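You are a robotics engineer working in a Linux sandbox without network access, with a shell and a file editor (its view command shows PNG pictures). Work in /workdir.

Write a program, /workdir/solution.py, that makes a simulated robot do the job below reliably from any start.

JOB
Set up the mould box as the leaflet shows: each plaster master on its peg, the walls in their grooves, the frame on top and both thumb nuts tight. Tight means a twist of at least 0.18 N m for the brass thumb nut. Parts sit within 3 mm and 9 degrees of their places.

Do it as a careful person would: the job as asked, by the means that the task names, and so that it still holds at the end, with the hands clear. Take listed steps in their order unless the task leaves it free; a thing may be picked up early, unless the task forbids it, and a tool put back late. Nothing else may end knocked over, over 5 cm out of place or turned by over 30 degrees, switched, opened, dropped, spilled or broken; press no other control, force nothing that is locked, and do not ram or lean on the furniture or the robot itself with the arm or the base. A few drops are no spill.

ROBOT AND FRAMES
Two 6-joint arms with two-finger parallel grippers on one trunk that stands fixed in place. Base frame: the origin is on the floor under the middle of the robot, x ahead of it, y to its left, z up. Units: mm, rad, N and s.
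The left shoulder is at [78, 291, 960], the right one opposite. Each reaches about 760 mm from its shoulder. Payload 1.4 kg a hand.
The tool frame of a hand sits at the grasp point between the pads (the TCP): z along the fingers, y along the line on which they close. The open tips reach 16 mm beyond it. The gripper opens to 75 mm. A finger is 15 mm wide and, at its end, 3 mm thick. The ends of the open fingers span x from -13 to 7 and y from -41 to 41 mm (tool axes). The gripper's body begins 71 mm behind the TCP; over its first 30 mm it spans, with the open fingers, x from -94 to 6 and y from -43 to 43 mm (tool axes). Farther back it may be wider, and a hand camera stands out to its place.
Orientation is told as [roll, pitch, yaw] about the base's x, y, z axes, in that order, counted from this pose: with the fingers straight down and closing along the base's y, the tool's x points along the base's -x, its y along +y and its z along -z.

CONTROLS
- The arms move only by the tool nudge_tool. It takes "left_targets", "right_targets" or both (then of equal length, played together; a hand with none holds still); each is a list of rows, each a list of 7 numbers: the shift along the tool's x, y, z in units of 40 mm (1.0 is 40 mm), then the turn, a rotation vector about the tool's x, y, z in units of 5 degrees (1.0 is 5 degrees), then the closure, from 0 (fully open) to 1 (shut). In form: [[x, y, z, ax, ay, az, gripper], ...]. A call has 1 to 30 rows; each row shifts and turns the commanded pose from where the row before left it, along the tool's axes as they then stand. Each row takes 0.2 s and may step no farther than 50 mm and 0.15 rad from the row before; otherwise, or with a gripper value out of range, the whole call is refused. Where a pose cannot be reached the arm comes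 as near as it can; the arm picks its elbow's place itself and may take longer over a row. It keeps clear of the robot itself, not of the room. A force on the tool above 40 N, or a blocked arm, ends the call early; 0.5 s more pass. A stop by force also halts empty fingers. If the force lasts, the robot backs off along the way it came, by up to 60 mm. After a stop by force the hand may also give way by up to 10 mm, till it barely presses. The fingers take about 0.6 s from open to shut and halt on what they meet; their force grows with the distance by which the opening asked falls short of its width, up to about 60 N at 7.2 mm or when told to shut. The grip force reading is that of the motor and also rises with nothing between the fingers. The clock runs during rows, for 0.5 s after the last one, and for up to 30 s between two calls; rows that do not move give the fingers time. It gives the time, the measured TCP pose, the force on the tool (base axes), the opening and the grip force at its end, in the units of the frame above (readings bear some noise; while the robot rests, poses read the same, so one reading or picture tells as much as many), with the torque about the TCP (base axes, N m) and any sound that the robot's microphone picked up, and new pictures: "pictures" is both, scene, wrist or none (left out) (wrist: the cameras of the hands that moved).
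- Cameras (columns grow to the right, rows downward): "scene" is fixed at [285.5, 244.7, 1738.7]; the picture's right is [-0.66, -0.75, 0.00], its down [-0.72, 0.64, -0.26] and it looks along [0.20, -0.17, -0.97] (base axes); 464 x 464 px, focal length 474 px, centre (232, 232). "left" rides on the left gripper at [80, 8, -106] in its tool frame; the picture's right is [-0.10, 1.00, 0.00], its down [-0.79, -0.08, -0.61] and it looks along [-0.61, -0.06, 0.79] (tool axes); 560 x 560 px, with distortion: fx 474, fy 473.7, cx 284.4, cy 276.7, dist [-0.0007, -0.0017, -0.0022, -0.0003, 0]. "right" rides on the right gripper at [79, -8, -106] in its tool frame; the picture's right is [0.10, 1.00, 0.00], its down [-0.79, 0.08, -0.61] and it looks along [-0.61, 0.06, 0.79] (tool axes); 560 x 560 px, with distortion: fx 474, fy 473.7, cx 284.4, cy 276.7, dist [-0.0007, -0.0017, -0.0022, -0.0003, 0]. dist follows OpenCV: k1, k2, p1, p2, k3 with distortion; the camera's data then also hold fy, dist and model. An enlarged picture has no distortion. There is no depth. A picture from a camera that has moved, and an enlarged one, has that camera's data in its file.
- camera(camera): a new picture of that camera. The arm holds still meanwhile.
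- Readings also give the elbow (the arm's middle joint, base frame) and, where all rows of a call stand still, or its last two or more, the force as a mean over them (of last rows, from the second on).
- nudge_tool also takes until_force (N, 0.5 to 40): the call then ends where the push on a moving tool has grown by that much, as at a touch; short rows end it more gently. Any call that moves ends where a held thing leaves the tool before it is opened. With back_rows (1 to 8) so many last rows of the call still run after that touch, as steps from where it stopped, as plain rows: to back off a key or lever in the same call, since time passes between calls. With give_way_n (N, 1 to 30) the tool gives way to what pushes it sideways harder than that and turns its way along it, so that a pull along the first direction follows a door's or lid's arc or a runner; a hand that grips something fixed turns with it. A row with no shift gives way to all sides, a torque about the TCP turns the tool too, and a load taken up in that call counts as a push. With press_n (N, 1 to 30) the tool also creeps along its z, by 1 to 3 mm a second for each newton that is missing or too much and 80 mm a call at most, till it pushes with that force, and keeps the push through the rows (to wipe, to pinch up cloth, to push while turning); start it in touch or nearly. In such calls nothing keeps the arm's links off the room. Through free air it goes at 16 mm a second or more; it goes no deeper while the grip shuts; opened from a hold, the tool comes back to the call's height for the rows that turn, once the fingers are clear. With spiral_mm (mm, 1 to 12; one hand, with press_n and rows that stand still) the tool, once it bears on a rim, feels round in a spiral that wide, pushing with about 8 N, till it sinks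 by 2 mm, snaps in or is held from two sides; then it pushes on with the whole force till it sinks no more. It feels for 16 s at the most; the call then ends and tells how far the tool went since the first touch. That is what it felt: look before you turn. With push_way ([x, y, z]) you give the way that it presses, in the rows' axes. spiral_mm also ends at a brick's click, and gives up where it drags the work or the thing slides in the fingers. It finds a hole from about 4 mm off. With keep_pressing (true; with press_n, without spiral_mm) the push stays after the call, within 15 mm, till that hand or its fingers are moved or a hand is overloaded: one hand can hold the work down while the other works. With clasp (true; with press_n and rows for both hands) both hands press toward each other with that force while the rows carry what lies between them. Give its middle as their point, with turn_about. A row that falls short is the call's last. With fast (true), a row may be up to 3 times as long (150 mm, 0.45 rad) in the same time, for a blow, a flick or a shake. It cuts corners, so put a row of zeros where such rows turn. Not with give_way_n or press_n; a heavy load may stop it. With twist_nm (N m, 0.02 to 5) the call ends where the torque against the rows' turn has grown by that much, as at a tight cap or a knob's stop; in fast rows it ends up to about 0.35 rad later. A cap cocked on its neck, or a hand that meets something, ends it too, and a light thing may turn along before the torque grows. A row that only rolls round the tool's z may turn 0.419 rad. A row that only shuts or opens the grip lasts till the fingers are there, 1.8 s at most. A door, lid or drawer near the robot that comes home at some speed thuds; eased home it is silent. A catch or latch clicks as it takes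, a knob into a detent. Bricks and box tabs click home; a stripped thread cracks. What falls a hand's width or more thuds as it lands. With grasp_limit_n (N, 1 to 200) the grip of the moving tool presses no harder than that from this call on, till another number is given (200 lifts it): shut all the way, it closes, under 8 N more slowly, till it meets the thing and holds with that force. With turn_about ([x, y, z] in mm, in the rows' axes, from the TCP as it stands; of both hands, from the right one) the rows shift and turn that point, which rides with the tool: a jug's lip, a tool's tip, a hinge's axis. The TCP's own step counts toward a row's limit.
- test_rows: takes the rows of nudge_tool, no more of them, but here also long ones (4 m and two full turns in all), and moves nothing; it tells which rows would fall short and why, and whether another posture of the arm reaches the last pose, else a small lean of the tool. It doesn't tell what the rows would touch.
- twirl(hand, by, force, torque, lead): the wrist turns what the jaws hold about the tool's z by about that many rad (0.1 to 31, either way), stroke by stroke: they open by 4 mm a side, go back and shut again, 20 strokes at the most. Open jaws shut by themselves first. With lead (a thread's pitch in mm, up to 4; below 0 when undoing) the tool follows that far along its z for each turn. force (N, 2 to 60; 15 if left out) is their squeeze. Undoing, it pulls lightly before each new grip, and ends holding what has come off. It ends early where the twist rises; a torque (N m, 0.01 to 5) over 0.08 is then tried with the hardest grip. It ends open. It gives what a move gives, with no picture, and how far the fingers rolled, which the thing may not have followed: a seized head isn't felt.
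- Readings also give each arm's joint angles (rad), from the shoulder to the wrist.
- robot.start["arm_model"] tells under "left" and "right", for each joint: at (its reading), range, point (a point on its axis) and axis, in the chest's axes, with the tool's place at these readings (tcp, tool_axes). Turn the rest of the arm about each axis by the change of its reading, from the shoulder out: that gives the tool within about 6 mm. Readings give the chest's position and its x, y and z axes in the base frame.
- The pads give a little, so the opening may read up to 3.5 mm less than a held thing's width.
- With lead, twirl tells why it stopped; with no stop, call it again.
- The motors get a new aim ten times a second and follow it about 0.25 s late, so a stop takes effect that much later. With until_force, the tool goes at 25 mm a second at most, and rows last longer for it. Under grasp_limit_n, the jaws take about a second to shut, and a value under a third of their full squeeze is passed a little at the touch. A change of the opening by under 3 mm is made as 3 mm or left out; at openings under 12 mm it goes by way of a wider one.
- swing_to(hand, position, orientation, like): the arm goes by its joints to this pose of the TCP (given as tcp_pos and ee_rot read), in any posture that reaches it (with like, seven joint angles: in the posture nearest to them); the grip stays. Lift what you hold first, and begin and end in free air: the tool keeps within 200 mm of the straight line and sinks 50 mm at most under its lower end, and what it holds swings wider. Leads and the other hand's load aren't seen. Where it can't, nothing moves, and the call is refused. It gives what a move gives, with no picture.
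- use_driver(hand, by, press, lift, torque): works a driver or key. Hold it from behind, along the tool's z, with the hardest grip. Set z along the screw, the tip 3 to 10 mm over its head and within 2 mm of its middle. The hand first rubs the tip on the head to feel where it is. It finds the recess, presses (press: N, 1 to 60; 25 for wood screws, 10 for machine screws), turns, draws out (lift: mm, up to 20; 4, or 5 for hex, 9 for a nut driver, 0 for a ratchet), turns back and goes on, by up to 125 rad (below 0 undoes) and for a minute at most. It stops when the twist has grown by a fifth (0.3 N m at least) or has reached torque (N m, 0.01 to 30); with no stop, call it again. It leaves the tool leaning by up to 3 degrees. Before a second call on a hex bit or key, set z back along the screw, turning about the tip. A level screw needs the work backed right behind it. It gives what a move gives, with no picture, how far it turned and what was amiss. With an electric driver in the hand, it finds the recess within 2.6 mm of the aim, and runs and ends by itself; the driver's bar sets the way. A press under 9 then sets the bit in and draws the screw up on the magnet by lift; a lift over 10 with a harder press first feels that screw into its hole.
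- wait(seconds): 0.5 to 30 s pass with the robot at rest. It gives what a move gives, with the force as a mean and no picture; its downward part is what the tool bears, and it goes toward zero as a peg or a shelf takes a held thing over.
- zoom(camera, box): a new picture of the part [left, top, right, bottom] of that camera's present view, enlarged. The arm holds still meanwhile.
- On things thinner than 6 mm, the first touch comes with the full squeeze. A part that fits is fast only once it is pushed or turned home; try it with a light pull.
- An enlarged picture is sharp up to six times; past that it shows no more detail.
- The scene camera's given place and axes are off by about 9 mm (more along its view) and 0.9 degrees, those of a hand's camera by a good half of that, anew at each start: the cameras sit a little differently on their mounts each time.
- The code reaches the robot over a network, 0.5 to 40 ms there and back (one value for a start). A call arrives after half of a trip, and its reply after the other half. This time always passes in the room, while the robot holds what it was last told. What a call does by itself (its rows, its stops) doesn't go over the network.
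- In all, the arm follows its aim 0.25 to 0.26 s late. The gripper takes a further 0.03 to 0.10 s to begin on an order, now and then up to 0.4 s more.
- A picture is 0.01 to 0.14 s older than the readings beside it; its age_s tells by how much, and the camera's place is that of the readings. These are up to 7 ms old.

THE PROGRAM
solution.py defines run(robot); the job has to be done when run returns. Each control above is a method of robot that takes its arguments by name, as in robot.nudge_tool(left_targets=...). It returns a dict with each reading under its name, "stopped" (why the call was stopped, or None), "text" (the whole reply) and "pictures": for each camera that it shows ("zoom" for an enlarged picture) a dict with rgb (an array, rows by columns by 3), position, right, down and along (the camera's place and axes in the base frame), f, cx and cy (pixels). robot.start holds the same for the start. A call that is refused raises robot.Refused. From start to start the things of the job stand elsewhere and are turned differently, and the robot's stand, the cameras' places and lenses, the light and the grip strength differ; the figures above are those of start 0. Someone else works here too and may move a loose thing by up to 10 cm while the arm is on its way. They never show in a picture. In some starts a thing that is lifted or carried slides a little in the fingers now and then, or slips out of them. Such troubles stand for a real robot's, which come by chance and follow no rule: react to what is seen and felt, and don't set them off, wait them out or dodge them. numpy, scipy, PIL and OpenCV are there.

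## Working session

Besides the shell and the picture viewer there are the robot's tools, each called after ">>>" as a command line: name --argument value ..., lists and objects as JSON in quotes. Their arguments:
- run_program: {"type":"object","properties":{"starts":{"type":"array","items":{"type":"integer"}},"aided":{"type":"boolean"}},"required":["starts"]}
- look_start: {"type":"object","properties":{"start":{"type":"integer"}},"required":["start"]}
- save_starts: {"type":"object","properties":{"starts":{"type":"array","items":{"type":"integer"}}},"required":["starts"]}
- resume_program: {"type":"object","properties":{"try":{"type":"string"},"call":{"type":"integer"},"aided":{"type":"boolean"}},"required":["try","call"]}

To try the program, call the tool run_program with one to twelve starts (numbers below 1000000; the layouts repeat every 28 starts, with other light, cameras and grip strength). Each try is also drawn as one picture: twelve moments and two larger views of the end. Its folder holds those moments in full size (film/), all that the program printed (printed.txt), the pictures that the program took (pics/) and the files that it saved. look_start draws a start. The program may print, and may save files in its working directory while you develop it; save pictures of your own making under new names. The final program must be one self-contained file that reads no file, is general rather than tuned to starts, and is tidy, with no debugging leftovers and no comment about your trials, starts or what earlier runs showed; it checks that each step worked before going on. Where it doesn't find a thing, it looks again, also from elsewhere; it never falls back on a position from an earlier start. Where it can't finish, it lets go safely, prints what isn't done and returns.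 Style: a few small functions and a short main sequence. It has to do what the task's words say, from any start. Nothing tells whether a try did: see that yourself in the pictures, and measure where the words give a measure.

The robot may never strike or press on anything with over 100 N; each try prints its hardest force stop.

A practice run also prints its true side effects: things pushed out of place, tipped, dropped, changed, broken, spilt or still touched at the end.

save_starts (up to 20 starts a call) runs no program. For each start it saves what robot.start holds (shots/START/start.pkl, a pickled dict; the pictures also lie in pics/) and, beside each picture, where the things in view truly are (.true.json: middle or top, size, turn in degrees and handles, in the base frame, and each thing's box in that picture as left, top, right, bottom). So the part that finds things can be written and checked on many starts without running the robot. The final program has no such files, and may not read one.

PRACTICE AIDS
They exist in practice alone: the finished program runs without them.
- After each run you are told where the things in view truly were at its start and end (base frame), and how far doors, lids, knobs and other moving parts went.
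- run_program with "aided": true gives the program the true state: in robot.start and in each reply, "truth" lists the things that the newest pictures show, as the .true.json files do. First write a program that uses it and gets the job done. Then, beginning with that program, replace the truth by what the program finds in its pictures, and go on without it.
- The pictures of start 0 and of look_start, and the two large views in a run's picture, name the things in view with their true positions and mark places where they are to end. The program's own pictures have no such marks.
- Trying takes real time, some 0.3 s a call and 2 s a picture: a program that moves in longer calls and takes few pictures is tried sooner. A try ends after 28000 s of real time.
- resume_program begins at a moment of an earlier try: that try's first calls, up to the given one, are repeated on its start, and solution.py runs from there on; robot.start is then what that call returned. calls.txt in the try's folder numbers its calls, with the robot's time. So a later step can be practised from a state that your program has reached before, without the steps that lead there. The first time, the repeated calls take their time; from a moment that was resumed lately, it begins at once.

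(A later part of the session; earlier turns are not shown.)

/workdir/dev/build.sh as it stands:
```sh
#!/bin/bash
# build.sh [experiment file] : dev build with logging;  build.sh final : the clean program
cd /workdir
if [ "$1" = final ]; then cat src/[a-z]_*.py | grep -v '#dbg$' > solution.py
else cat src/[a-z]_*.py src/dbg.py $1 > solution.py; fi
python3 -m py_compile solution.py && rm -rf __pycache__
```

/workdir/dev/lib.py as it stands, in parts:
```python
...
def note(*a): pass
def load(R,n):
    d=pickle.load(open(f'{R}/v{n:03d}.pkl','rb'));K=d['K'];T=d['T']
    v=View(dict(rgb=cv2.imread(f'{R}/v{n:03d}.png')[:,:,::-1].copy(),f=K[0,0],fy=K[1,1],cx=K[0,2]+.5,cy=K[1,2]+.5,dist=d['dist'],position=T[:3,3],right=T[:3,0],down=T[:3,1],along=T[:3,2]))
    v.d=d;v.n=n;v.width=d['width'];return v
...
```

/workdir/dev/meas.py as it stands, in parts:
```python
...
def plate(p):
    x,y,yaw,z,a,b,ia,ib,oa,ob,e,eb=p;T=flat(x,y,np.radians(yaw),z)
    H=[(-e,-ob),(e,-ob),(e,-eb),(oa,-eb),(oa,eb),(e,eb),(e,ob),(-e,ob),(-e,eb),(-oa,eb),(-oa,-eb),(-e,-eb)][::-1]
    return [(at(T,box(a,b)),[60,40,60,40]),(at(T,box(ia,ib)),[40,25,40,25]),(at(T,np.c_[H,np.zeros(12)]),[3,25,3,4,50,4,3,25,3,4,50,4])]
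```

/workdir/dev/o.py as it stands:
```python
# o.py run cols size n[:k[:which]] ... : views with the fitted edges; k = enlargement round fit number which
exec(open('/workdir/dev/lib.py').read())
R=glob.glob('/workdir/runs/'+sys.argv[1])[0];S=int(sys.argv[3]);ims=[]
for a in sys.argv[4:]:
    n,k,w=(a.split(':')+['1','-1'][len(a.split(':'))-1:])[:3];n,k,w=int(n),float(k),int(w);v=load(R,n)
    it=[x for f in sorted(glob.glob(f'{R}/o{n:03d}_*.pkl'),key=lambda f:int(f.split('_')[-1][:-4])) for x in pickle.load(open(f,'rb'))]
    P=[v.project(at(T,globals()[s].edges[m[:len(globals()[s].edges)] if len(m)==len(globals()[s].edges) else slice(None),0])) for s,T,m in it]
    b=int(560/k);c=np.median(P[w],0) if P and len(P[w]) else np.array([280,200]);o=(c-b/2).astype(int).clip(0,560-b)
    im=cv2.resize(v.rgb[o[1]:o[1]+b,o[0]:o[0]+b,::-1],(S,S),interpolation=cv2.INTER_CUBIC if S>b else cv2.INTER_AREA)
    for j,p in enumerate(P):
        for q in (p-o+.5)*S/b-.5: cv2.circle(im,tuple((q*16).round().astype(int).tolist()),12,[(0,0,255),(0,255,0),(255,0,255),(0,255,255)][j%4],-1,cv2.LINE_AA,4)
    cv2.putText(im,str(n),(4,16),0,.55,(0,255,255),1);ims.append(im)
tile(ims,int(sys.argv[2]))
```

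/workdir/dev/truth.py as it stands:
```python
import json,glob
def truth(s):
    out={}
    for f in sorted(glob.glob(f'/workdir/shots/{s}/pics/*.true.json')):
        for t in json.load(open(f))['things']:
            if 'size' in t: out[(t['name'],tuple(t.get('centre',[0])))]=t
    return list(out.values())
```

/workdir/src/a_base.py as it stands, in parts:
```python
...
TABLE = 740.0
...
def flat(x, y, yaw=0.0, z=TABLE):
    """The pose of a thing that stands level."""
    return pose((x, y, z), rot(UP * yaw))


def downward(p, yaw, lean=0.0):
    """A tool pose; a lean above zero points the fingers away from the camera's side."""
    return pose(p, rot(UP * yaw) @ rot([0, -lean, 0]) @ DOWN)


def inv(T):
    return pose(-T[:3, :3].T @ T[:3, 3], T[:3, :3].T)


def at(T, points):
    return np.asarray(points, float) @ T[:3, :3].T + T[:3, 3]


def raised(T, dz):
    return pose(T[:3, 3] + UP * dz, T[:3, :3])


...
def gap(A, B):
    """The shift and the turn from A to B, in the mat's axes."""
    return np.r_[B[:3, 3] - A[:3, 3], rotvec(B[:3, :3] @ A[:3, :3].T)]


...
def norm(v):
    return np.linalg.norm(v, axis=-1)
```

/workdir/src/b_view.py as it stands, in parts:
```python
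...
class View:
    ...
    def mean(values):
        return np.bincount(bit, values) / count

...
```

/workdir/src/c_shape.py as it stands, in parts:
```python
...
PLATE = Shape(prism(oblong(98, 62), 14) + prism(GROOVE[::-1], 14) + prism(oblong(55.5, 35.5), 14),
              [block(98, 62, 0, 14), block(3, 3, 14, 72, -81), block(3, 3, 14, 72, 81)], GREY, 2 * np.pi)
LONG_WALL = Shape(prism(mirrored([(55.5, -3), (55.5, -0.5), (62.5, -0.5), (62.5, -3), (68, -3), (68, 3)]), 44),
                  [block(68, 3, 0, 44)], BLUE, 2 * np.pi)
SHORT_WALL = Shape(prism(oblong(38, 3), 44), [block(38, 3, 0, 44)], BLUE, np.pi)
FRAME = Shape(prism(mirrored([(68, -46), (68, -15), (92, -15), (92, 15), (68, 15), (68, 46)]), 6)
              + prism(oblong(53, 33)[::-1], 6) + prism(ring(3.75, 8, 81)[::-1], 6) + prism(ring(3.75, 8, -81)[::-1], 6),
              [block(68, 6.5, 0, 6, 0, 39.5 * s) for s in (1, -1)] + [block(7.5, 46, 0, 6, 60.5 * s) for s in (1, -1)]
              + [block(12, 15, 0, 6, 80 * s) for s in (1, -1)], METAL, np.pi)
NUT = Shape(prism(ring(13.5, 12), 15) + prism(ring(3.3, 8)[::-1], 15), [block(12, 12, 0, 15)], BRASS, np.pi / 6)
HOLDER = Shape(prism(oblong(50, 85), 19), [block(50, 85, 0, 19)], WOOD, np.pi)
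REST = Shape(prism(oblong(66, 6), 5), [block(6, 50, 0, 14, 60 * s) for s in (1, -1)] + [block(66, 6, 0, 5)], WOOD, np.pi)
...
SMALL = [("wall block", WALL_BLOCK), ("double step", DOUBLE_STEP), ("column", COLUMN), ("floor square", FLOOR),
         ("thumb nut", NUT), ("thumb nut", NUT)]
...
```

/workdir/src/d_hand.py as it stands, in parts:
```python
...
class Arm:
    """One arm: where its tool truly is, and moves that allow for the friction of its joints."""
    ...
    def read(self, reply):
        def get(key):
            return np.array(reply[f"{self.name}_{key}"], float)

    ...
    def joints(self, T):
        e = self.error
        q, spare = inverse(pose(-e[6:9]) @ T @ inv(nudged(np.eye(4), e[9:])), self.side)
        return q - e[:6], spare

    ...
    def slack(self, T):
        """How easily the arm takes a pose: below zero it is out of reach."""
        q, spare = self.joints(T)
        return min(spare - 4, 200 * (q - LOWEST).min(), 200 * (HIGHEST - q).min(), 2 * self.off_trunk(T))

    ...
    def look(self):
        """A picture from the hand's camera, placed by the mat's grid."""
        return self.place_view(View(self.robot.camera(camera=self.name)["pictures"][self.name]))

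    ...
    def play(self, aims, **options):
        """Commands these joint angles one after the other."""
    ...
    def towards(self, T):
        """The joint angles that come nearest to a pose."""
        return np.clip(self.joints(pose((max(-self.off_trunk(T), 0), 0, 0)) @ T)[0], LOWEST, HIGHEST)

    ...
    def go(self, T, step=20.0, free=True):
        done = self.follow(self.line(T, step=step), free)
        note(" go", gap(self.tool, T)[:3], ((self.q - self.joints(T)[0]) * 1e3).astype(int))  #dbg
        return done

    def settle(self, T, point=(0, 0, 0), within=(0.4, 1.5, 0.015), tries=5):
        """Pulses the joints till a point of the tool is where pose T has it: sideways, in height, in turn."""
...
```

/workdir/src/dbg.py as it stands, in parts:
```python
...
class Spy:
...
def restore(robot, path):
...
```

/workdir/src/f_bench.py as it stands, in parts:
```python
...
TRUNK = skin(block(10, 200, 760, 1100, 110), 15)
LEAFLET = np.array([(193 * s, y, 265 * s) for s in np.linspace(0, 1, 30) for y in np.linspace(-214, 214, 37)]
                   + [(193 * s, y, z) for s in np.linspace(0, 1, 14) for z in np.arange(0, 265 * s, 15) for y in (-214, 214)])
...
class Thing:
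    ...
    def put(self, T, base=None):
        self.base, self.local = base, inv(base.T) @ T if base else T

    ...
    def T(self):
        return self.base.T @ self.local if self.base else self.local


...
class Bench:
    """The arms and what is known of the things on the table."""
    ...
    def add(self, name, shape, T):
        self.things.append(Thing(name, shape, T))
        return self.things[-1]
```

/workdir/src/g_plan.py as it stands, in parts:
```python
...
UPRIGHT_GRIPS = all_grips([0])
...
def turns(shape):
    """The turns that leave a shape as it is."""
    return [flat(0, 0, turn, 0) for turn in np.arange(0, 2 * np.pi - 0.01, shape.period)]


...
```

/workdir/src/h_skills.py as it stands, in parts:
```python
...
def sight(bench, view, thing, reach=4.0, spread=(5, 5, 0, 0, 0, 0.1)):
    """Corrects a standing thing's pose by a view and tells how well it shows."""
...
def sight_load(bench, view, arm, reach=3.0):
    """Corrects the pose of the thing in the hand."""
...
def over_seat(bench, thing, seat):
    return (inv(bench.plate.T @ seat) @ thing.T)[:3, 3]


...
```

```bash
cd /workdir; grep -v "VIEW" runs/019_start26/log.txt | cut -c1-200
```

```text
43 PLAN long wall 0.33 left
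45 left carry (512,311,843) h 843.0 room 25.0 miss (1.9,-1.1,-0.4)
46  sight long wall (-0.2,0,0) 0.01 s 0.82 T[-1.2,0.8,0.0 y0 t0]
47  go (-1.8,-0.3,-3.4) (0,-3,-8,5,2,-2)
48  sight long wall (0.1,0,0) -0.02 s 0.96 T[-1.1,0.8,-0.0 y0 t0]
49  go (0.2,0.3,-0.8) (0,0,-5,6,1,-2)
50  pulse (0.2,0.2,-1.8) (0,0,7,-9,1,2) (0,0,-7,8,0,0)
51  pulse (-0.2,0,-1.9) (0,0,7,-8,0,0) (0,0,-1,-2,0,0)
52  pulse (-1.3,0.3,-0.9) (0,0,0,4,2,0) (0,0,-1,9,0,0)
53  pulse (2,0.4,-0.7) (0,0,0,-8,1,0) (0,0,-1,3,2,0)
54  grip 0 -> 5.6 33.1
55  sight long wall (-0.6,-0.1,0) -0.01 s 0.9 T[-1.7,0.7,-0.0 y0 t0]
55   held at (-20.1,0,44) planned (-21,0,43)
56  go (1.5,0,3) (0,5,2,0,0,0)
57  load (0.2,0,-0.2) (0,0.1,-0.1) s 0.9 w 5.6 T[-1.3,0.4,-0.0 y0 t0]
58 left carry (375,104,823) h 877.54 room 21.92 miss (1,1.8,0.1)
59  go (-0.4,0,0.4) (1,1,-1,0,3,0)
60  sight plate (0,-0.1,0) 0.03 s 0.95 T[-1.4,-0.2,0.0 y-0 t0]
60  load (0,-0.1,0) (0,0.1,0.1) s 0.89 w 5.6 T[-0.8,0.3,0.4 y-0 t1]
60   hover miss (-1.3,-4.6,0.6) (-0.7,0.1,0.2)
61  go (0.9,-2.1,2.5) (-2,6,0,2,2,-2)
62  sight plate (0,0,0) 0.05 s 0.95 T[-1.4,-0.2,0.0 y-0 t0]
62  load (0.1,0.1,0) (0,0.1,-0.1) s 0.97 w 5.6 T[-1.7,0.4,0.6 y0 t1]
62   hover miss (0.7,-3.6,2.4) (-0.4,-0.5,-0.2)
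62 CHECKPOINT over
63  pulse (0.7,-3.6,-1.6) (5,0,0,-8,-1,0) (-1,-1,1,-1,0,1)
64  pulse (-0.5,-0.4,-1.6) (0,0,6,-8,-2,0) (0,0,1,1,2,0)
65  pulse (0.4,-1.1,0.2) (0,0,0,-2,-3,0) (0,1,-2,0,-1,0)
66  sight plate (0,0,0) -0.03 s 0.94 T[-1.4,-0.1,0.0 y-0 t0]
66  load (0.1,0,0) (0,0,0.1) s 0.84 w 5.6 T[-1.4,-0.0,-0.0 y-0 t0]
66 BEFORE (0.7,1,8) (0.4,-0.2,-0.1)
67  go (0.6,0.5,-3.7) (0,-6,-3,10,-3,-1)
68  sight plate (0,0,0) 0.02 s 0.87 T[-1.4,-0.1,0.0 y-0 t0]
68  load (0.1,0,0) (0,0.1,-0.1) s 0.9 w 5.6 T[-0.9,-0.0,0.6 y-0 t0]
68 AFTER (0.8,-0.2,0.6) (0.1,-0.4,0)
69  grip 14.6 -> 14.4 0.0
70  go (1.8,-1.3,1.2) (0,-1,9,-2,0,-1)
70 CHECKPOINT in
70 PLAN long wall inf left
70 PLAN short wall inf left
70 PLAN short wall inf left
```

```bash
cd /workdir && cat dev/lay2.py; python3 dev/lay2.py; ls -la v/; cat dev/pl.py | head -40
```

```text
exec(open('/workdir/dev/lib.py').read());exec(open('/workdir/dev/truth.py').read())
ims=[];k=0.42
for s in range(28):
    im=np.full((275,400,3),255,np.uint8)
    P=lambda x,y:(int(240-y*k),int(345-x*k))
    for y in (300,-300):
        for r in (490,550): cv2.circle(im,P(60,y),int(r*k),(215,215,215),1)
    for t in truth(s):
        n,c=t['name'],t['centre']
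        a=np.radians(t.get('yaw',0));R=np.array([[np.cos(a),-np.sin(a)],[np.sin(a),np.cos(a)]])
        pts=[P(*(np.array(c[:2])+R@(np.array(q)*t['size'][:2]/2))) for q in ((1,1),(1,-1),(-1,-1),(-1,1))]
        col=(0,0,255) if 'wall' in n and 'mould' in n else (0,170,220) if 'nut' in n else (255,0,0) if 'master' in n else (0,160,0) if 'plate' in n else (0,0,0)
        cv2.polylines(im,[np.array(pts)],True,col,1,cv2.LINE_AA)
        if 'plate' in n or 'step' in n: cv2.line(im,P(*c[:2]),P(*(np.array(c[:2])+R@[0,-62 if 'plate' in n else -30])),col)
        if 'master' in n: cv2.putText(im,{'wa':'B','do':'S','fl':'C' if 'col' in n else 'F'}[n[:2]],tuple(np.add(P(*c[:2]),(7,4)).tolist()),0,.4,(255,0,0))
    cv2.putText(im,str(s),(5,25),0,.8,(255,0,0),2);cv2.rectangle(im,(0,0),(399,274),(0,0,0))
    ims.append(im)
tile(ims,5)
total 16272
drwxr-xr-x  2 agent agent    4096 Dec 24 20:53 .
drwxr-xr-x 10 agent agent    4096 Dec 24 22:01 ..
-rw-r--r--  1 agent agent  586017 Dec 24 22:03 a.png
-rw-r--r--  1 agent agent 1661102 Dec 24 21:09 b.png
-rw-r--r--  1 agent agent  391951 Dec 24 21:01 c.png
-rw-r--r--  1 agent agent  120705 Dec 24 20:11 lay.png
-rw-r--r--  1 agent agent 1990025 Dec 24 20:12 leaf.png
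-rw-r--r--  1 agent agent 1031709 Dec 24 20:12 leaf0.png
-rw-r--r--  1 agent agent  955140 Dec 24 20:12 leaf2.png
-rw-r--r--  1 agent agent  780747 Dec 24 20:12 leaf7.png
-rw-r--r--  1 agent agent 4564693 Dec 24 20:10 scene0.png
-rw-r--r--  1 agent agent 4554242 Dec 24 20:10 scene12.png
import numpy as np,cv2
def jet(c,lo=None,hi=None):
    c=np.asarray(c,float);lo=c.min() if lo is None else lo;hi=c.max() if hi is None else hi
    return cv2.applyColorMap((np.clip((c-lo)/(hi-lo+1e-9),0,1)*255).astype('u1')[:,None],cv2.COLORMAP_JET)[:,0]
def scat(x,y,c=None,yl=None,xl=None,W=560,H=400,title='',r=1,line=False):
    x=np.asarray(x,float);y=np.asarray(y,float)
    im=np.full((H,W,3),255,'u1');xl=xl or (x.min(),x.max()+1e-9);yl=yl or (y.min(),y.max()+1e-9)
    U=lambda x:40+(x-xl[0])/(xl[1]-xl[0])*(W-50);V=lambda y:H-20-(y-yl[0])/(yl[1]-yl[0])*(H-40)
    for t in np.linspace(*xl,6): cv2.line(im,(int(U(t)),20),(int(U(t)),H-20),(220,220,220));cv2.putText(im,'%.4g'%t,(int(U(t))-15,H-5),0,.4,(0,0,0))
    for t in np.linspace(*yl,5): cv2.line(im,(40,int(V(t))),(W-10,int(V(t))),(220,220,220));cv2.putText(im,'%.3g'%t,(0,int(V(t))+4),0,.4,(0,0,0))
    col=jet(c) if c is not None else np.zeros((len(x),3))
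    if line: cv2.polylines(im,[np.c_[U(x),V(y)].astype(int)],False,(170,170,170))
    for a,b,k in zip(U(x),V(y),col): cv2.circle(im,(int(a),int(b)),r-1 if r==1 else r,tuple(int(v) for v in k),-1)
    cv2.putText(im,title,(45,14),0,.5,(0,0,0))
    return im
def tile(ims,cols,path='v/a.png'):
    H=max(i.shape[0] for i in ims);W=max(i.shape[1] for i in ims)
    ims=[cv2.copyMakeBorder(np.ascontiguousarray(i),0,H-i.shape[0],0,W-i.shape[1],0) for i in ims]
    while len(ims)%cols: ims.append(np.zeros_like(ims[0]))
    cv2.imwrite(path,np.vstack([np.hstack(ims[i:i+cols]) for i in range(0,len(ims),cols)]))
```

View /workdir/v/a.png

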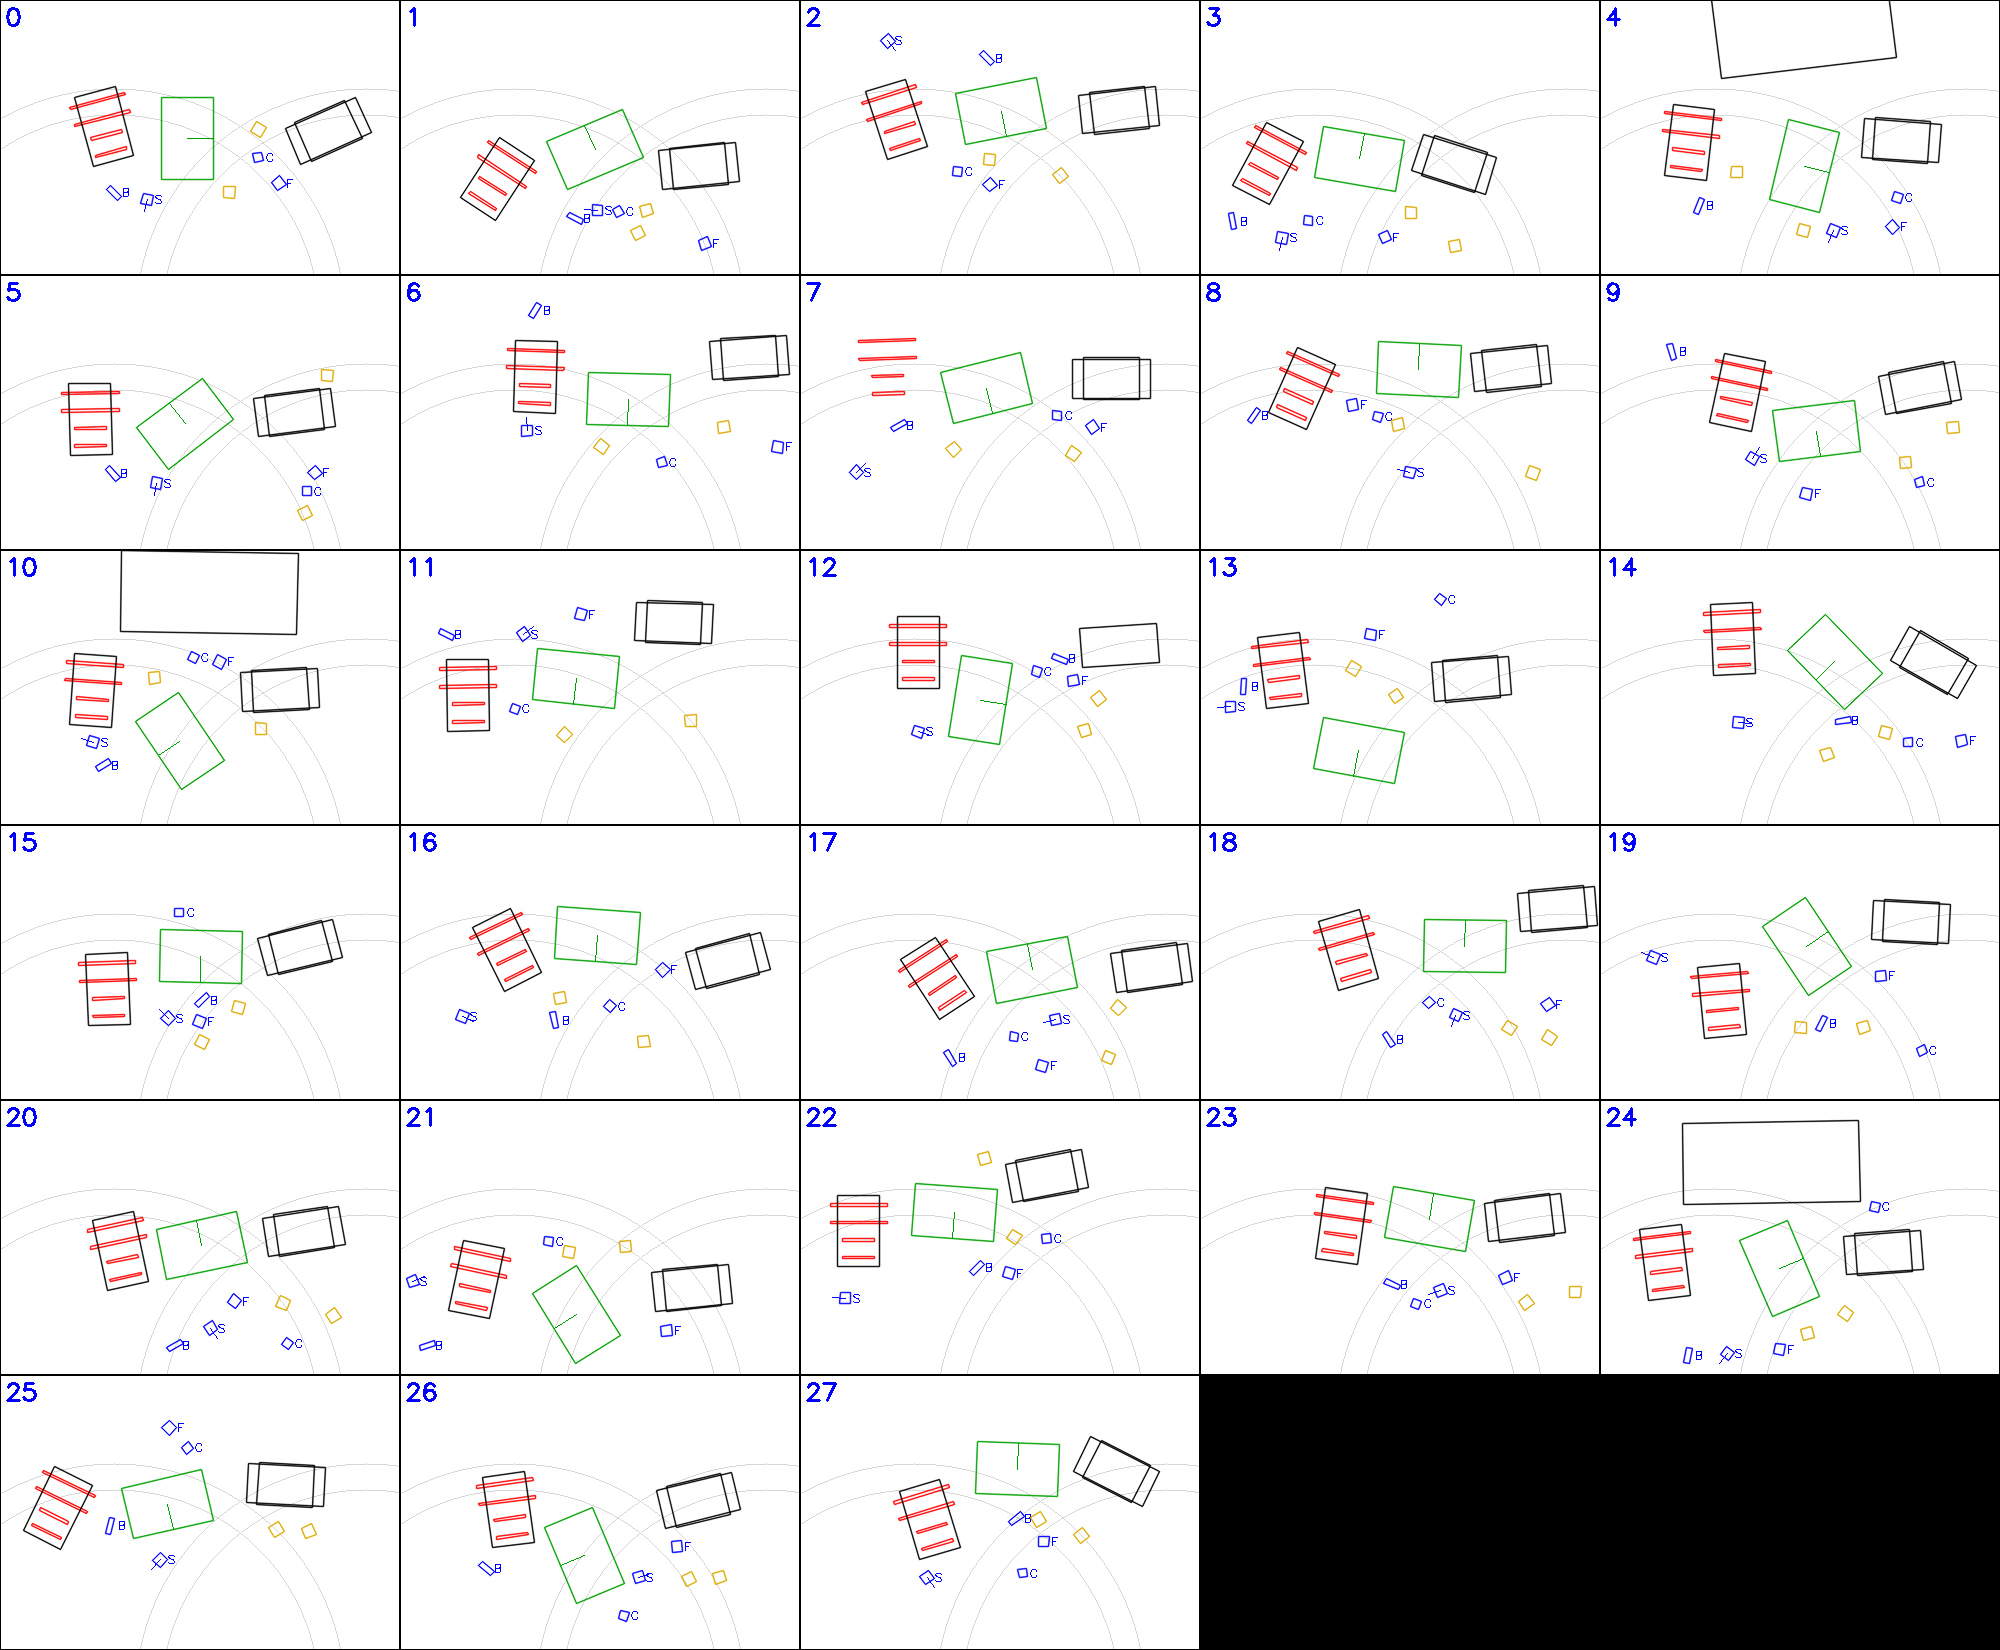

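```bash
cd /workdir && cat > dev/e13.py <<'EOF'
def stir(arm,goal,size,turns=3,per=8):
    q=arm.towards(goal);down=np.sign(q-arm.towards(raised(goal,10)))*arm.lead*[0,1,1,0,0,0]
    t=np.arange(1,turns*per+1)/per;a=2*np.pi*t;r=size*np.minimum(0.4+0.6*t/(turns-1),1)
    P=[q+down+k*np.array([0,0,0,0.7*np.cos(x),np.sin(x),0.5*np.sin(1.5*x)]) for x,k in zip(a,r)]
    arm.play(P+[q+down])
def run(robot):
    robot=Spy(robot);b=restore(robot,'/workdir/runs/019_start26/ck_62.pkl');arm=b.left;t=b.load(arm);rim=6
    seat=min((flat(0,39,0,8),flat(0,-39,np.pi,8)),key=lambda s:norm(over_seat(b,t,s)))
    def state(tag):
        v=arm.look();p=b.plate.T;l=t.local;sight(b,v,b.plate,4);sight_load(b,v,arm,2);e=gap(np.eye(4),inv(b.plate.T@seat)@t.T)
        note('>>',tag,e[:3],np.degrees(e[3:]),'F',arm.push[:3],'plate',gap(p,b.plate.T)[:2],'slip',gap(l,t.local)[:3],np.degrees(gap(l,t.local)[3:]));return e
    for dx,dy,da,pre,size in [(0,1.8,0,4,.035),(0,-1.8,0,4,.035),(0,1.5,.7,4,.05),(0,-1.5,.7,4,.05),(1.8,0,0,4,.05),(-1.8,1,0,2,.05),(0,2.5,-.7,2,.05),(0,-2.5,-.7,7,.05)]:
        note('>> TRIAL',dx,dy,da,pre,size)
        goal=b.plate.T@seat@flat(dx,dy,np.radians(da),0)@inv(t.local)
        arm.go(raised(goal,rim+5));arm.settle(raised(goal,rim+3),t.local[:3,3],(0.6,1.5,0.01),3)
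        arm.go(raised(goal,rim-pre),3,False);e=state('landed')
        if e[2]>rim-2:
            stir(arm,raised(goal,rim-pre),size);e=state('stirred')
        arm.go(raised(b.plate.T@seat@inv(t.local),rim+8),6,False)
EOF
dev/build.sh dev/e13.py
```

```text
(no output)
```

>>> resume_program --try "019_start26" --call 62 --aided true

```text
start 26: the program ran to its end; ended at 198 s after 60 calls; force stops 0; side effects: mo long1 is still touched; picture: runs/020_start26/film.png
truly, at the start (base frame, mm): grooved mould plate middle [392.0, 133.0, 776.0], turned -157.0 degrees; wall block master middle [361.0, 365.0, 749.0], turned -132.0 degrees; double step master middle [340.0, 3.0, 751.0], turned 18.0 degrees; fluted column master middle [248.0, 39.0, 752.0], turned 74.0 degrees; floor square master middle [413.0, -88.0, 746.0], turned 4.0 degrees; long mould wall middle [564.0, 322.0, 767.0], turned -82.0 degrees; short mould wall middle [480.0, 310.0, 767.0], turned -82.0 degrees; long mould wall middle [522.0, 316.0, 767.0], turned -82.0 degrees; short mould wall middle [439.0, 304.0, 767.0], turned -82.0 degrees; clamping frame middle [523.0, -140.0, 757.0], turned -76.0 degrees; brass thumb nut middle [335.0, -116.0, 747.0], turned -64.0 degrees; brass thumb nut middle [340.0, -189.0, 747.0], turned 108.0 degrees; ribbed parts rest middle [523.0, -140.0, 747.0], turned -76.0 degrees; slotted parts holder middle [501.0, 313.0, 749.0], turned -82.0 degrees
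truly, at the end (base frame, mm): grooved mould plate middle [392.0, 133.0, 776.0], turned -157.0 degrees; wall block master middle [361.0, 365.0, 749.0], turned -132.0 degrees; double step master middle [340.0, 3.0, 751.0], turned 18.0 degrees; floor square master middle [413.0, -88.0, 746.0], turned 4.0 degrees; long mould wall middle [564.0, 322.0, 767.0], turned -82.0 degrees; short mould wall middle [480.0, 310.0, 767.0], turned -82.0 degrees; long mould wall middle [409.0, 97.0, 785.0], turned -157.0 degrees; short mould wall middle [439.0, 304.0, 767.0], turned -82.0 degrees; clamping frame middle [523.0, -140.0, 757.0], turned -76.0 degrees; brass thumb nut middle [335.0, -116.0, 747.0], turned -64.0 degrees; brass thumb nut middle [340.0, -189.0, 747.0], turned 108.0 degrees; slotted parts holder middle [501.0, 313.0, 749.0], turned -82.0 degrees; ribbed parts rest middle [523.0, -140.0, 747.0], turned -76.0 degrees; leaflet middle [754.0, 161.0, 873.0], turned -95.0 degrees
```

```bash
cd /workdir; grep -E ">>|TEXT|STOP" $(ls -d runs/* | tail -1)/log.txt | cut -c1-200; head -5 runs/019_start26/calls.txt; tail -3 runs/019_start26/calls.txt
```

```text
62 >> TRIAL 0 1.8 0 4 0.04
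67 >> landed (0.8,0.7,4.8) (0,-0.4,-0.1) F (-1.9,1.5,0.6) plate (0,0.1) slip (0.1,0,-0.1) (0,0.1,0)
69 >> stirred (1.3,-0.2,0.4) (-0.2,-0.5,0.1) F (-0.6,0.6,3.5) plate (0,0.1) slip (0,0,0.1) (0,0,-0.1)
70 >> TRIAL 0 -1.8 0 4 0.04
75 >> landed (0.9,-0.2,1.4) (0.3,0,0) F (-1.2,0.5,-0.7) plate (0,-0.1) slip (0,0,0.1) (0,0,0)
76 >> TRIAL 0 1.5 0.7 4 0.05
80 >> landed (-0.4,-0.2,4.3) (-0.1,0.1,0.7) F (-1.8,0.4,0.1) plate (-0.1,0.1) slip (0.1,0,0) (0,0,0.1)
82 >> stirred (1.4,0.1,0.7) (-0.1,-0.3,0.4) F (1.9,0.5,2.5) plate (-0.1,0.1) slip (0.1,0,0) (0,0.1,0)
83 >> TRIAL 0 -1.5 0.7 4 0.05
89 >> landed (0.2,0.1,3.4) (0.1,0.1,0.4) F (-0.7,0,-0.1) plate (0,0) slip (0.1,0,0) (0,0.1,0)
90 >> TRIAL 1.8 0 0 4 0.05
94 >> landed (0.7,-0.2,1.3) (0.1,0,0.1) F (-0.6,-0.1,-0.1) plate (0,0) slip (0.1,0,0) (0,0,0)
95 >> TRIAL -1.8 1 0 2 0.05
101 >> landed (-2.3,2.7,7.6) (0.4,0.1,-0.1) F (-1.6,1.1,1.1) plate (0,0) slip (0.1,0,-0.1) (0,0.1,0)
103 >> stirred (1.5,3.1,6.5) (0.7,-0.9,0.1) F (-1.8,1,4.5) plate (0,0) slip (0.1,0,-0.1) (0,0,-0.1)
104 >> TRIAL 0 2.5 -0.7 2 0.05
110 >> landed (-1.9,0.4,4.9) (-0.2,0.3,-0.4) F (0.7,0,-0.7) plate (-0.1,0.1) slip (0,0,0.1) (0,0,0)
112 >> stirred (-4.5,0.4,3.9) (-0.3,1,-0.3) F (-0.5,-0.2,4.3) plate (0,-0.1) slip (0,0,0.1) (0,0,0)
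113 >> TRIAL 0 -2.5 -0.7 7 0.05
119 >> landed (1.4,-3.1,6.8) (0.3,-0.7,-0.7) F (0.2,0.5,3.9) plate (0,0) slip (0,0,0) (0,0,0)
121 >> stirred (3.6,-2.1,6) (0.6,-1.2,-0.4) F (-1.2,0.9,6.8) plate (0,0) slip (-0.1,0,0.1) (0,0,0.1)
1 1.0 s swing_to
2 1.9 s swing_to
3 5.1 s nudge_tool
4 5.9 s nudge_tool
5 10.4 s nudge_tool
68 113.9 s camera
69 115.0 s nudge_tool
70 116.8 s nudge_tool
```

```bash
cd /workdir && grep -E "VIEW|>> [ls]" runs/020_start26/log.txt | cut -c1-60 | paste - - | cut -c1-100; python3 dev/o.py 020_start26 3 620 1:1 10:1 12:1
```

```text
67  VIEW 0  (0.1,0.9,0.1)	67 >> landed (0.8,0.7,4.8) (0,-0.4,-0.1) F (-1.9,1.5,0.6) pl
69  VIEW 1  (0.5,-0.2,0.4)	69 >> stirred (1.3,-0.2,0.4) (-0.2,-0.5,0.1) F (-0.6,0.6,3.5
75  VIEW 2  (-1.1,-1.3,-0.3)	75 >> landed (0.9,-0.2,1.4) (0.3,0,0) F (-1.2,0.5,-0.7) plat
80  VIEW 3  (0.3,0.6,0.2)	80 >> landed (-0.4,-0.2,4.3) (-0.1,0.1,0.7) F (-1.8,0.4,0.1)
82  VIEW 4  (0.4,0.2,0.1)	82 >> stirred (1.4,0.1,0.7) (-0.1,-0.3,0.4) F (1.9,0.5,2.5) 
89  VIEW 5  (-0.8,-0.5,-0.2)	89 >> landed (0.2,0.1,3.4) (0.1,0.1,0.4) F (-0.7,0,-0.1) pla
94  VIEW 6  (0.5,0.4,0)	94 >> landed (0.7,-0.2,1.3) (0.1,0,0.1) F (-0.6,-0.1,-0.1) p
101  VIEW 7  (-0.1,-0.2,-0.2)	101 >> landed (-2.3,2.7,7.6) (0.4,0.1,-0.1) F (-1.6,1.1,1.1)
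103  VIEW 8  (-0.4,-1.2,0.2)	103 >> stirred (1.5,3.1,6.5) (0.7,-0.9,0.1) F (-1.8,1,4.5) p
110  VIEW 9  (0.6,1.5,0)	110 >> landed (-1.9,0.4,4.9) (-0.2,0.3,-0.4) F (0.7,0,-0.7) 
112  VIEW 10  (0.6,0,0.1)	112 >> stirred (-4.5,0.4,3.9) (-0.3,1,-0.3) F (-0.5,-0.2,4.3
119  VIEW 11  (-0.6,0.3,0)	119 >> landed (1.4,-3.1,6.8) (0.3,-0.7,-0.7) F (0.2,0.5,3.9)
121  VIEW 12  (0.2,-0.3,0.3)	121 >> stirred (3.6,-2.1,6) (0.6,-1.2,-0.4) F (-1.2,0.9,6.8)
```

View /workdir/v/a.png

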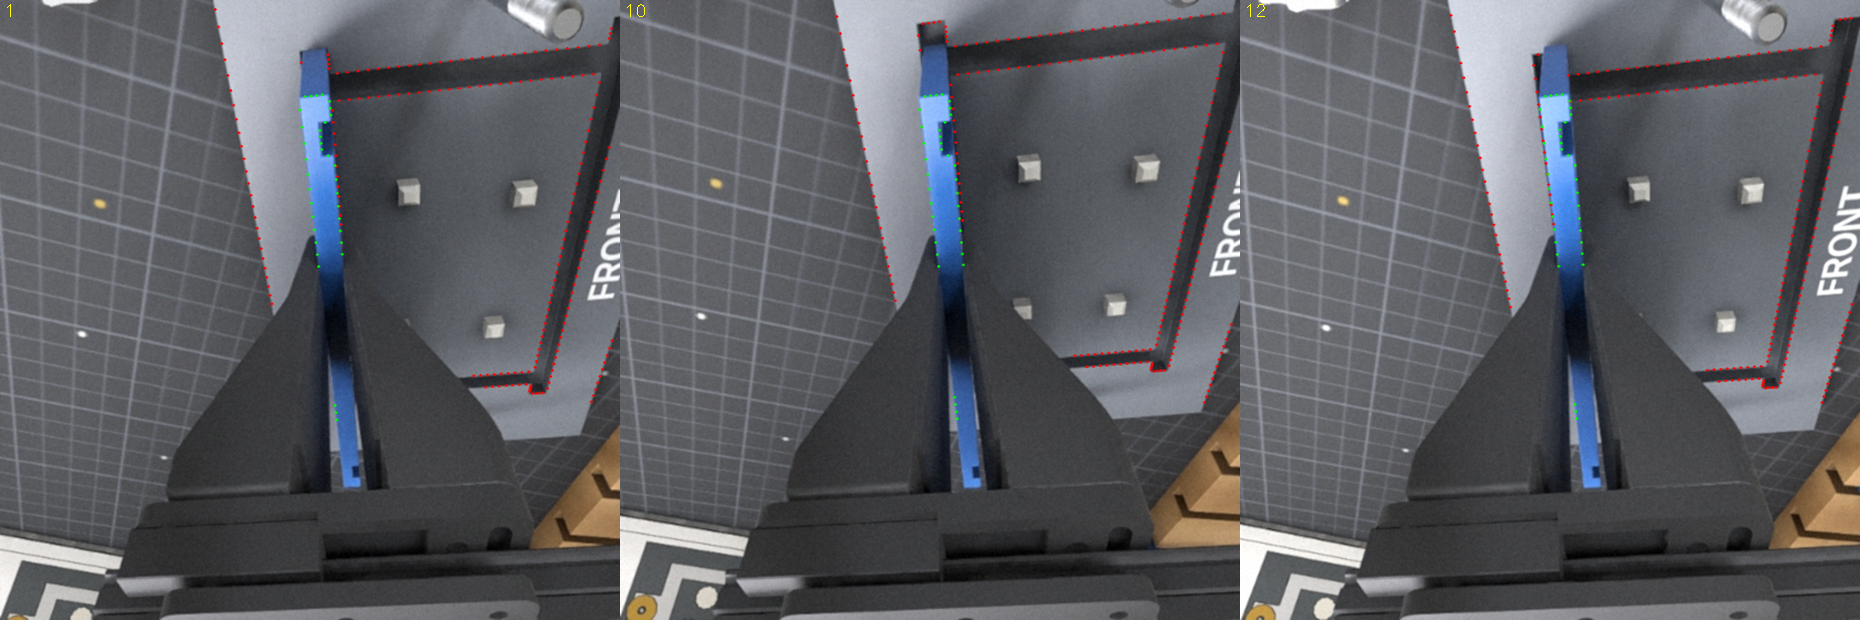

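```bash
cd /workdir && cat > dev/sim.py <<'EOF'
# a bench from the true state, without a robot
exec(open('/workdir/dev/lib.py').read());exec(open('/workdir/dev/truth.py').read())
OFF=np.array([-12.3,15.3])
def ideal(name):
    a=Arm.__new__(Arm);a.name=name;a.side=1 if name=='left' else -1;a.error=np.zeros(15);a.error[6:8]=OFF;a.width=75.;a.q=a.joints(downward((240,380*a.side,960),0))[0];return a
def bench_of(s):
    b=Bench.__new__(Bench);b.arms=b.left,b.right=ideal('left'),ideal('right');b.things=[];tr=truth(s)
    def P(t,z=TABLE): return flat(*(t['centre'][:2]+OFF),np.radians(t.get('yaw',0)),z)
    def F(k): return [t for t in tr if k in t['name']]
    b.plate=b.add('plate',PLATE,P(F('plate')[0]))
    fr=(F('clamping')+F('rest'))[0];b.add('rest',REST,P(fr));b.frame=b.add('frame',FRAME,P(fr,TABLE+14))
    W=F('mould wall');pl=np.array([t['centre'][:2] for t in W])+OFF;L=np.array(['long' in t['name'] for t in W]);x,y=pl[L].mean(0)-pl[~L].mean(0)
    b.holder=b.add('holder',HOLDER,flat(*pl.mean(0),np.arctan2(-x,y)))
    for t,l in zip(W,L): w=b.add('long wall' if l else 'short wall',LONG_WALL if l else SHORT_WALL,flat(*(t['centre'][:2]+OFF),np.arctan2(-x,y),TABLE+5));w.put(w.T,b.holder)
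    for k,(n,sh) in zip(('wall block','double step','column','floor sq','nut'),SMALL):
        for t in F(k): b.add(n,sh,P(t))
    near=min(t.T[0,3] for t in b.things);b.mat=np.array([[300 if near>335 else 250 if near>285 else 200,-440],[750,610.]])
    far=max(t.T[0,3]+t.shape.size[1] for t in b.things);b.leaflet=flat(max(far+15,b.mat[0,0]+360),170);b.fixed=np.r_[TRUNK,at(b.leaflet,LEAFLET)]
    return b
EOF
cat > dev/st.py <<'EOF'
exec(open('/workdir/dev/sim.py').read())
L,R=ideal('left'),ideal('right');G=UPRIGHT_GRIPS
def sl(a,T): return min(a.slack(T),a.slack(raised(T,50))+6)
def best(a,T,sh,gs=None): return max(sl(a,T@u@g.T) for u in turns(sh) for g in gs or G[sh])
def rep(T):
    lw=[[best(L,T@s,LONG_WALL,[g]) for g in G[LONG_WALL]] for s in (flat(0,39,0,8),flat(0,-39,np.pi,8))]
    anyg=max(min(lw[0][0],lw[1][1]),min(lw[0][1],lw[1][0]));allg=np.min(lw)
    sw=min(best(L,T@flat(x,0,np.pi/2,8),SHORT_WALL) for x in (59,-59))
    fr=best(R,T@flat(0,0,0,52),FRAME)
    nl,nr=[min(best(a,T@flat(x,0,0,58),NUT) for x in (81,-81)) for a in (L,R)]
    return anyg,allg,sw,fr,nl,nr
for yaw in (0,25,45,60,75,90,110,135):
    print('yaw',yaw,' (long any/all, short, frame R, nut L, nut R)')
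    for x in (330,370,410): print(' x',x,' | '.join('y%d '%y+' '.join('%3d'%max(v,-99) for v in rep(flat(x,y,np.radians(yaw)))) for y in (20,60,100,140)))
t=time.time();[L.slack(np.eye(4)) for _ in range(1000)];print(time.time()-t)
EOF
python3 dev/st.py
```

```text
yaw 0  (long any/all, short, frame R, nut L, nut R)
 x 330 y20  68 -68  46  95  50  45 | y60  96 -85  72  70  70  24 | y100 120 -99  80  43  87 -18 | y140 130 -99  80  15  96 -28
 x 370 y20  41 -82  18  65  23  24 | y60  67 -99  42  42  37 -17 | y100  91 -99  65  16  55 -29 | y140 113 -99  84 -12  75 -50
 x 410 y20  13 -94 -12  34 -13 -18 | y60  37 -99  11  12   0 -29 | y100  60 -99  32 -12  23 -41 | y140  80 -99  50 -37  41 -64
yaw 25  (long any/all, short, frame R, nut L, nut R)
 x 330 y20  68  29  58  73  70  35 | y60  94  13  82  47  91  10 | y100 119  -5 104  20  96 -16 | y140 128 -27 120 -12 102 -40
 x 370 y20  40  14  28  43  39   2 | y60  65  -1  51  19  62 -18 | y100  87 -19  71 -12  73 -32 | y140 107 -40  89 -34  79 -63
 x 410 y20  11   1  -7  12  15 -23 | y60  34 -14  18 -12  30 -48 | y100  55 -31  37 -35  49 -58 | y140  74 -50  54 -61  62 -80
yaw 45  (long any/all, short, frame R, nut L, nut R)
 x 330 y20  73  72  72  58  78  18 | y60  99  91  97  32  97   6 | y100 120  74 117   4 106 -24 | y140 129  53 125 -25 113 -44
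 x 370 y20  46  44  43  31  63   4 | y60  73  68  65   4  73 -16 | y100  90  59  83 -22  91 -41 | y140 108  39  99 -50 101 -69
 x 410 y20  18  14  11   5  41 -16 | y60  43  36  31 -22  55 -41 | y100  56  46  49 -50  66 -69 | y140  74  27  64 -77  74 -96
yaw 60  (long any/all, short, frame R, nut L, nut R)
 x 330 y20  69  39  60  66  69  32 | y60  96  55  89  34  94   3 | y100 108  75 117  -4 106 -20 | y140 107  96 128 -30 115 -50
 x 370 y20  51  42  35  42  55   1 | y60  69  68  63  12  71 -21 | y100  92  88  90 -18  93 -38 | y140 105  96 111 -50 104 -70
 x 410 y20  20  13   9  16  39 -21 | y60  41  38  35 -12  57 -49 | y100  61  60  60 -41  71 -61 | y140  80  77  75 -72  82 -85
yaw 75  (long any/all, short, frame R, nut L, nut R)
 x 330 y20  67 -19  51  78  62  29 | y60  94  -3  80  46  86   9 | y100 111  16 107  13 100 -24 | y140 111  38 124 -19 112 -52
 x 370 y20  40  -4  25  54  37  11 | y60  65  11  53  24  63 -17 | y100  88  29  78 -12  89 -32 | y140 109  50 101 -39 100 -63
 x 410 y20  11   7  -8  29   9 -18 | y60  34  23  24 -13  35 -31 | y100  56  41  48 -29  64 -58 | y140  75  60  70 -60  80 -83
yaw 90  (long any/all, short, frame R, nut L, nut R)
 x 330 y20  69 -78  46  91  46  39 | y60  95 -62  74  60  74  13 | y100 119 -43 100  27  89 -17 | y140 120 -22 120 -12 103 -40
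 x 370 y20  41 -63  19  68  31  25 | y60  65 -47  46  38  56 -17 | y100  87 -29  70   7  65 -25 | y140 107  -8  92 -25  90 -59
 x 410 y20  11 -50 -12  43  -1 -18 | y60  34 -34  16  14  31 -28 | y100  55 -17  39 -15  50 -46 | y140  73   1  60 -46  70 -78
yaw 110  (long any/all, short, frame R, nut L, nut R)
 x 330 y20  75 -99  45  94  37  57 | y60 100 -99  71  79  62  32 | y100 121 -99  96  46  86 -15 | y140 129 -99 117  12  99 -33
 x 370 y20  46 -99  18  88  20  33 | y60  69 -99  42  58  33  18 | y100  91 -99  65  26  56 -16 | y140 109 -88  85 -12  82 -36
 x 410 y20  15 -99   6  63 -18   8 | y60  37 -99  11  34   1 -18 | y100  57 -95  32   5  28 -29 | y140  75 -76  52  -6  53 -59
yaw 135  (long any/all, short, frame R, nut L, nut R)
 x 330 y20  86 -99  53 104  24  71 | y60 112 -99  81  89  51  53 | y100 125 -99 100  76  79  30 | y140 133 -99 118  53  89 -17
 x 370 y20  58 -99  26 105   7  66 | y60  81 -99  53  83  25  42 | y100 101 -99  71  57  51  10 | y140 118 -99  86  29  61 -22
 x 410 y20  27 -99  -7  84 -16  37 | y60  48 -99  25  56   7  19 | y100  67 -99  49  29  26 -17 | y140  83 -99  51  -1  44 -41
0.1787853240966797
```

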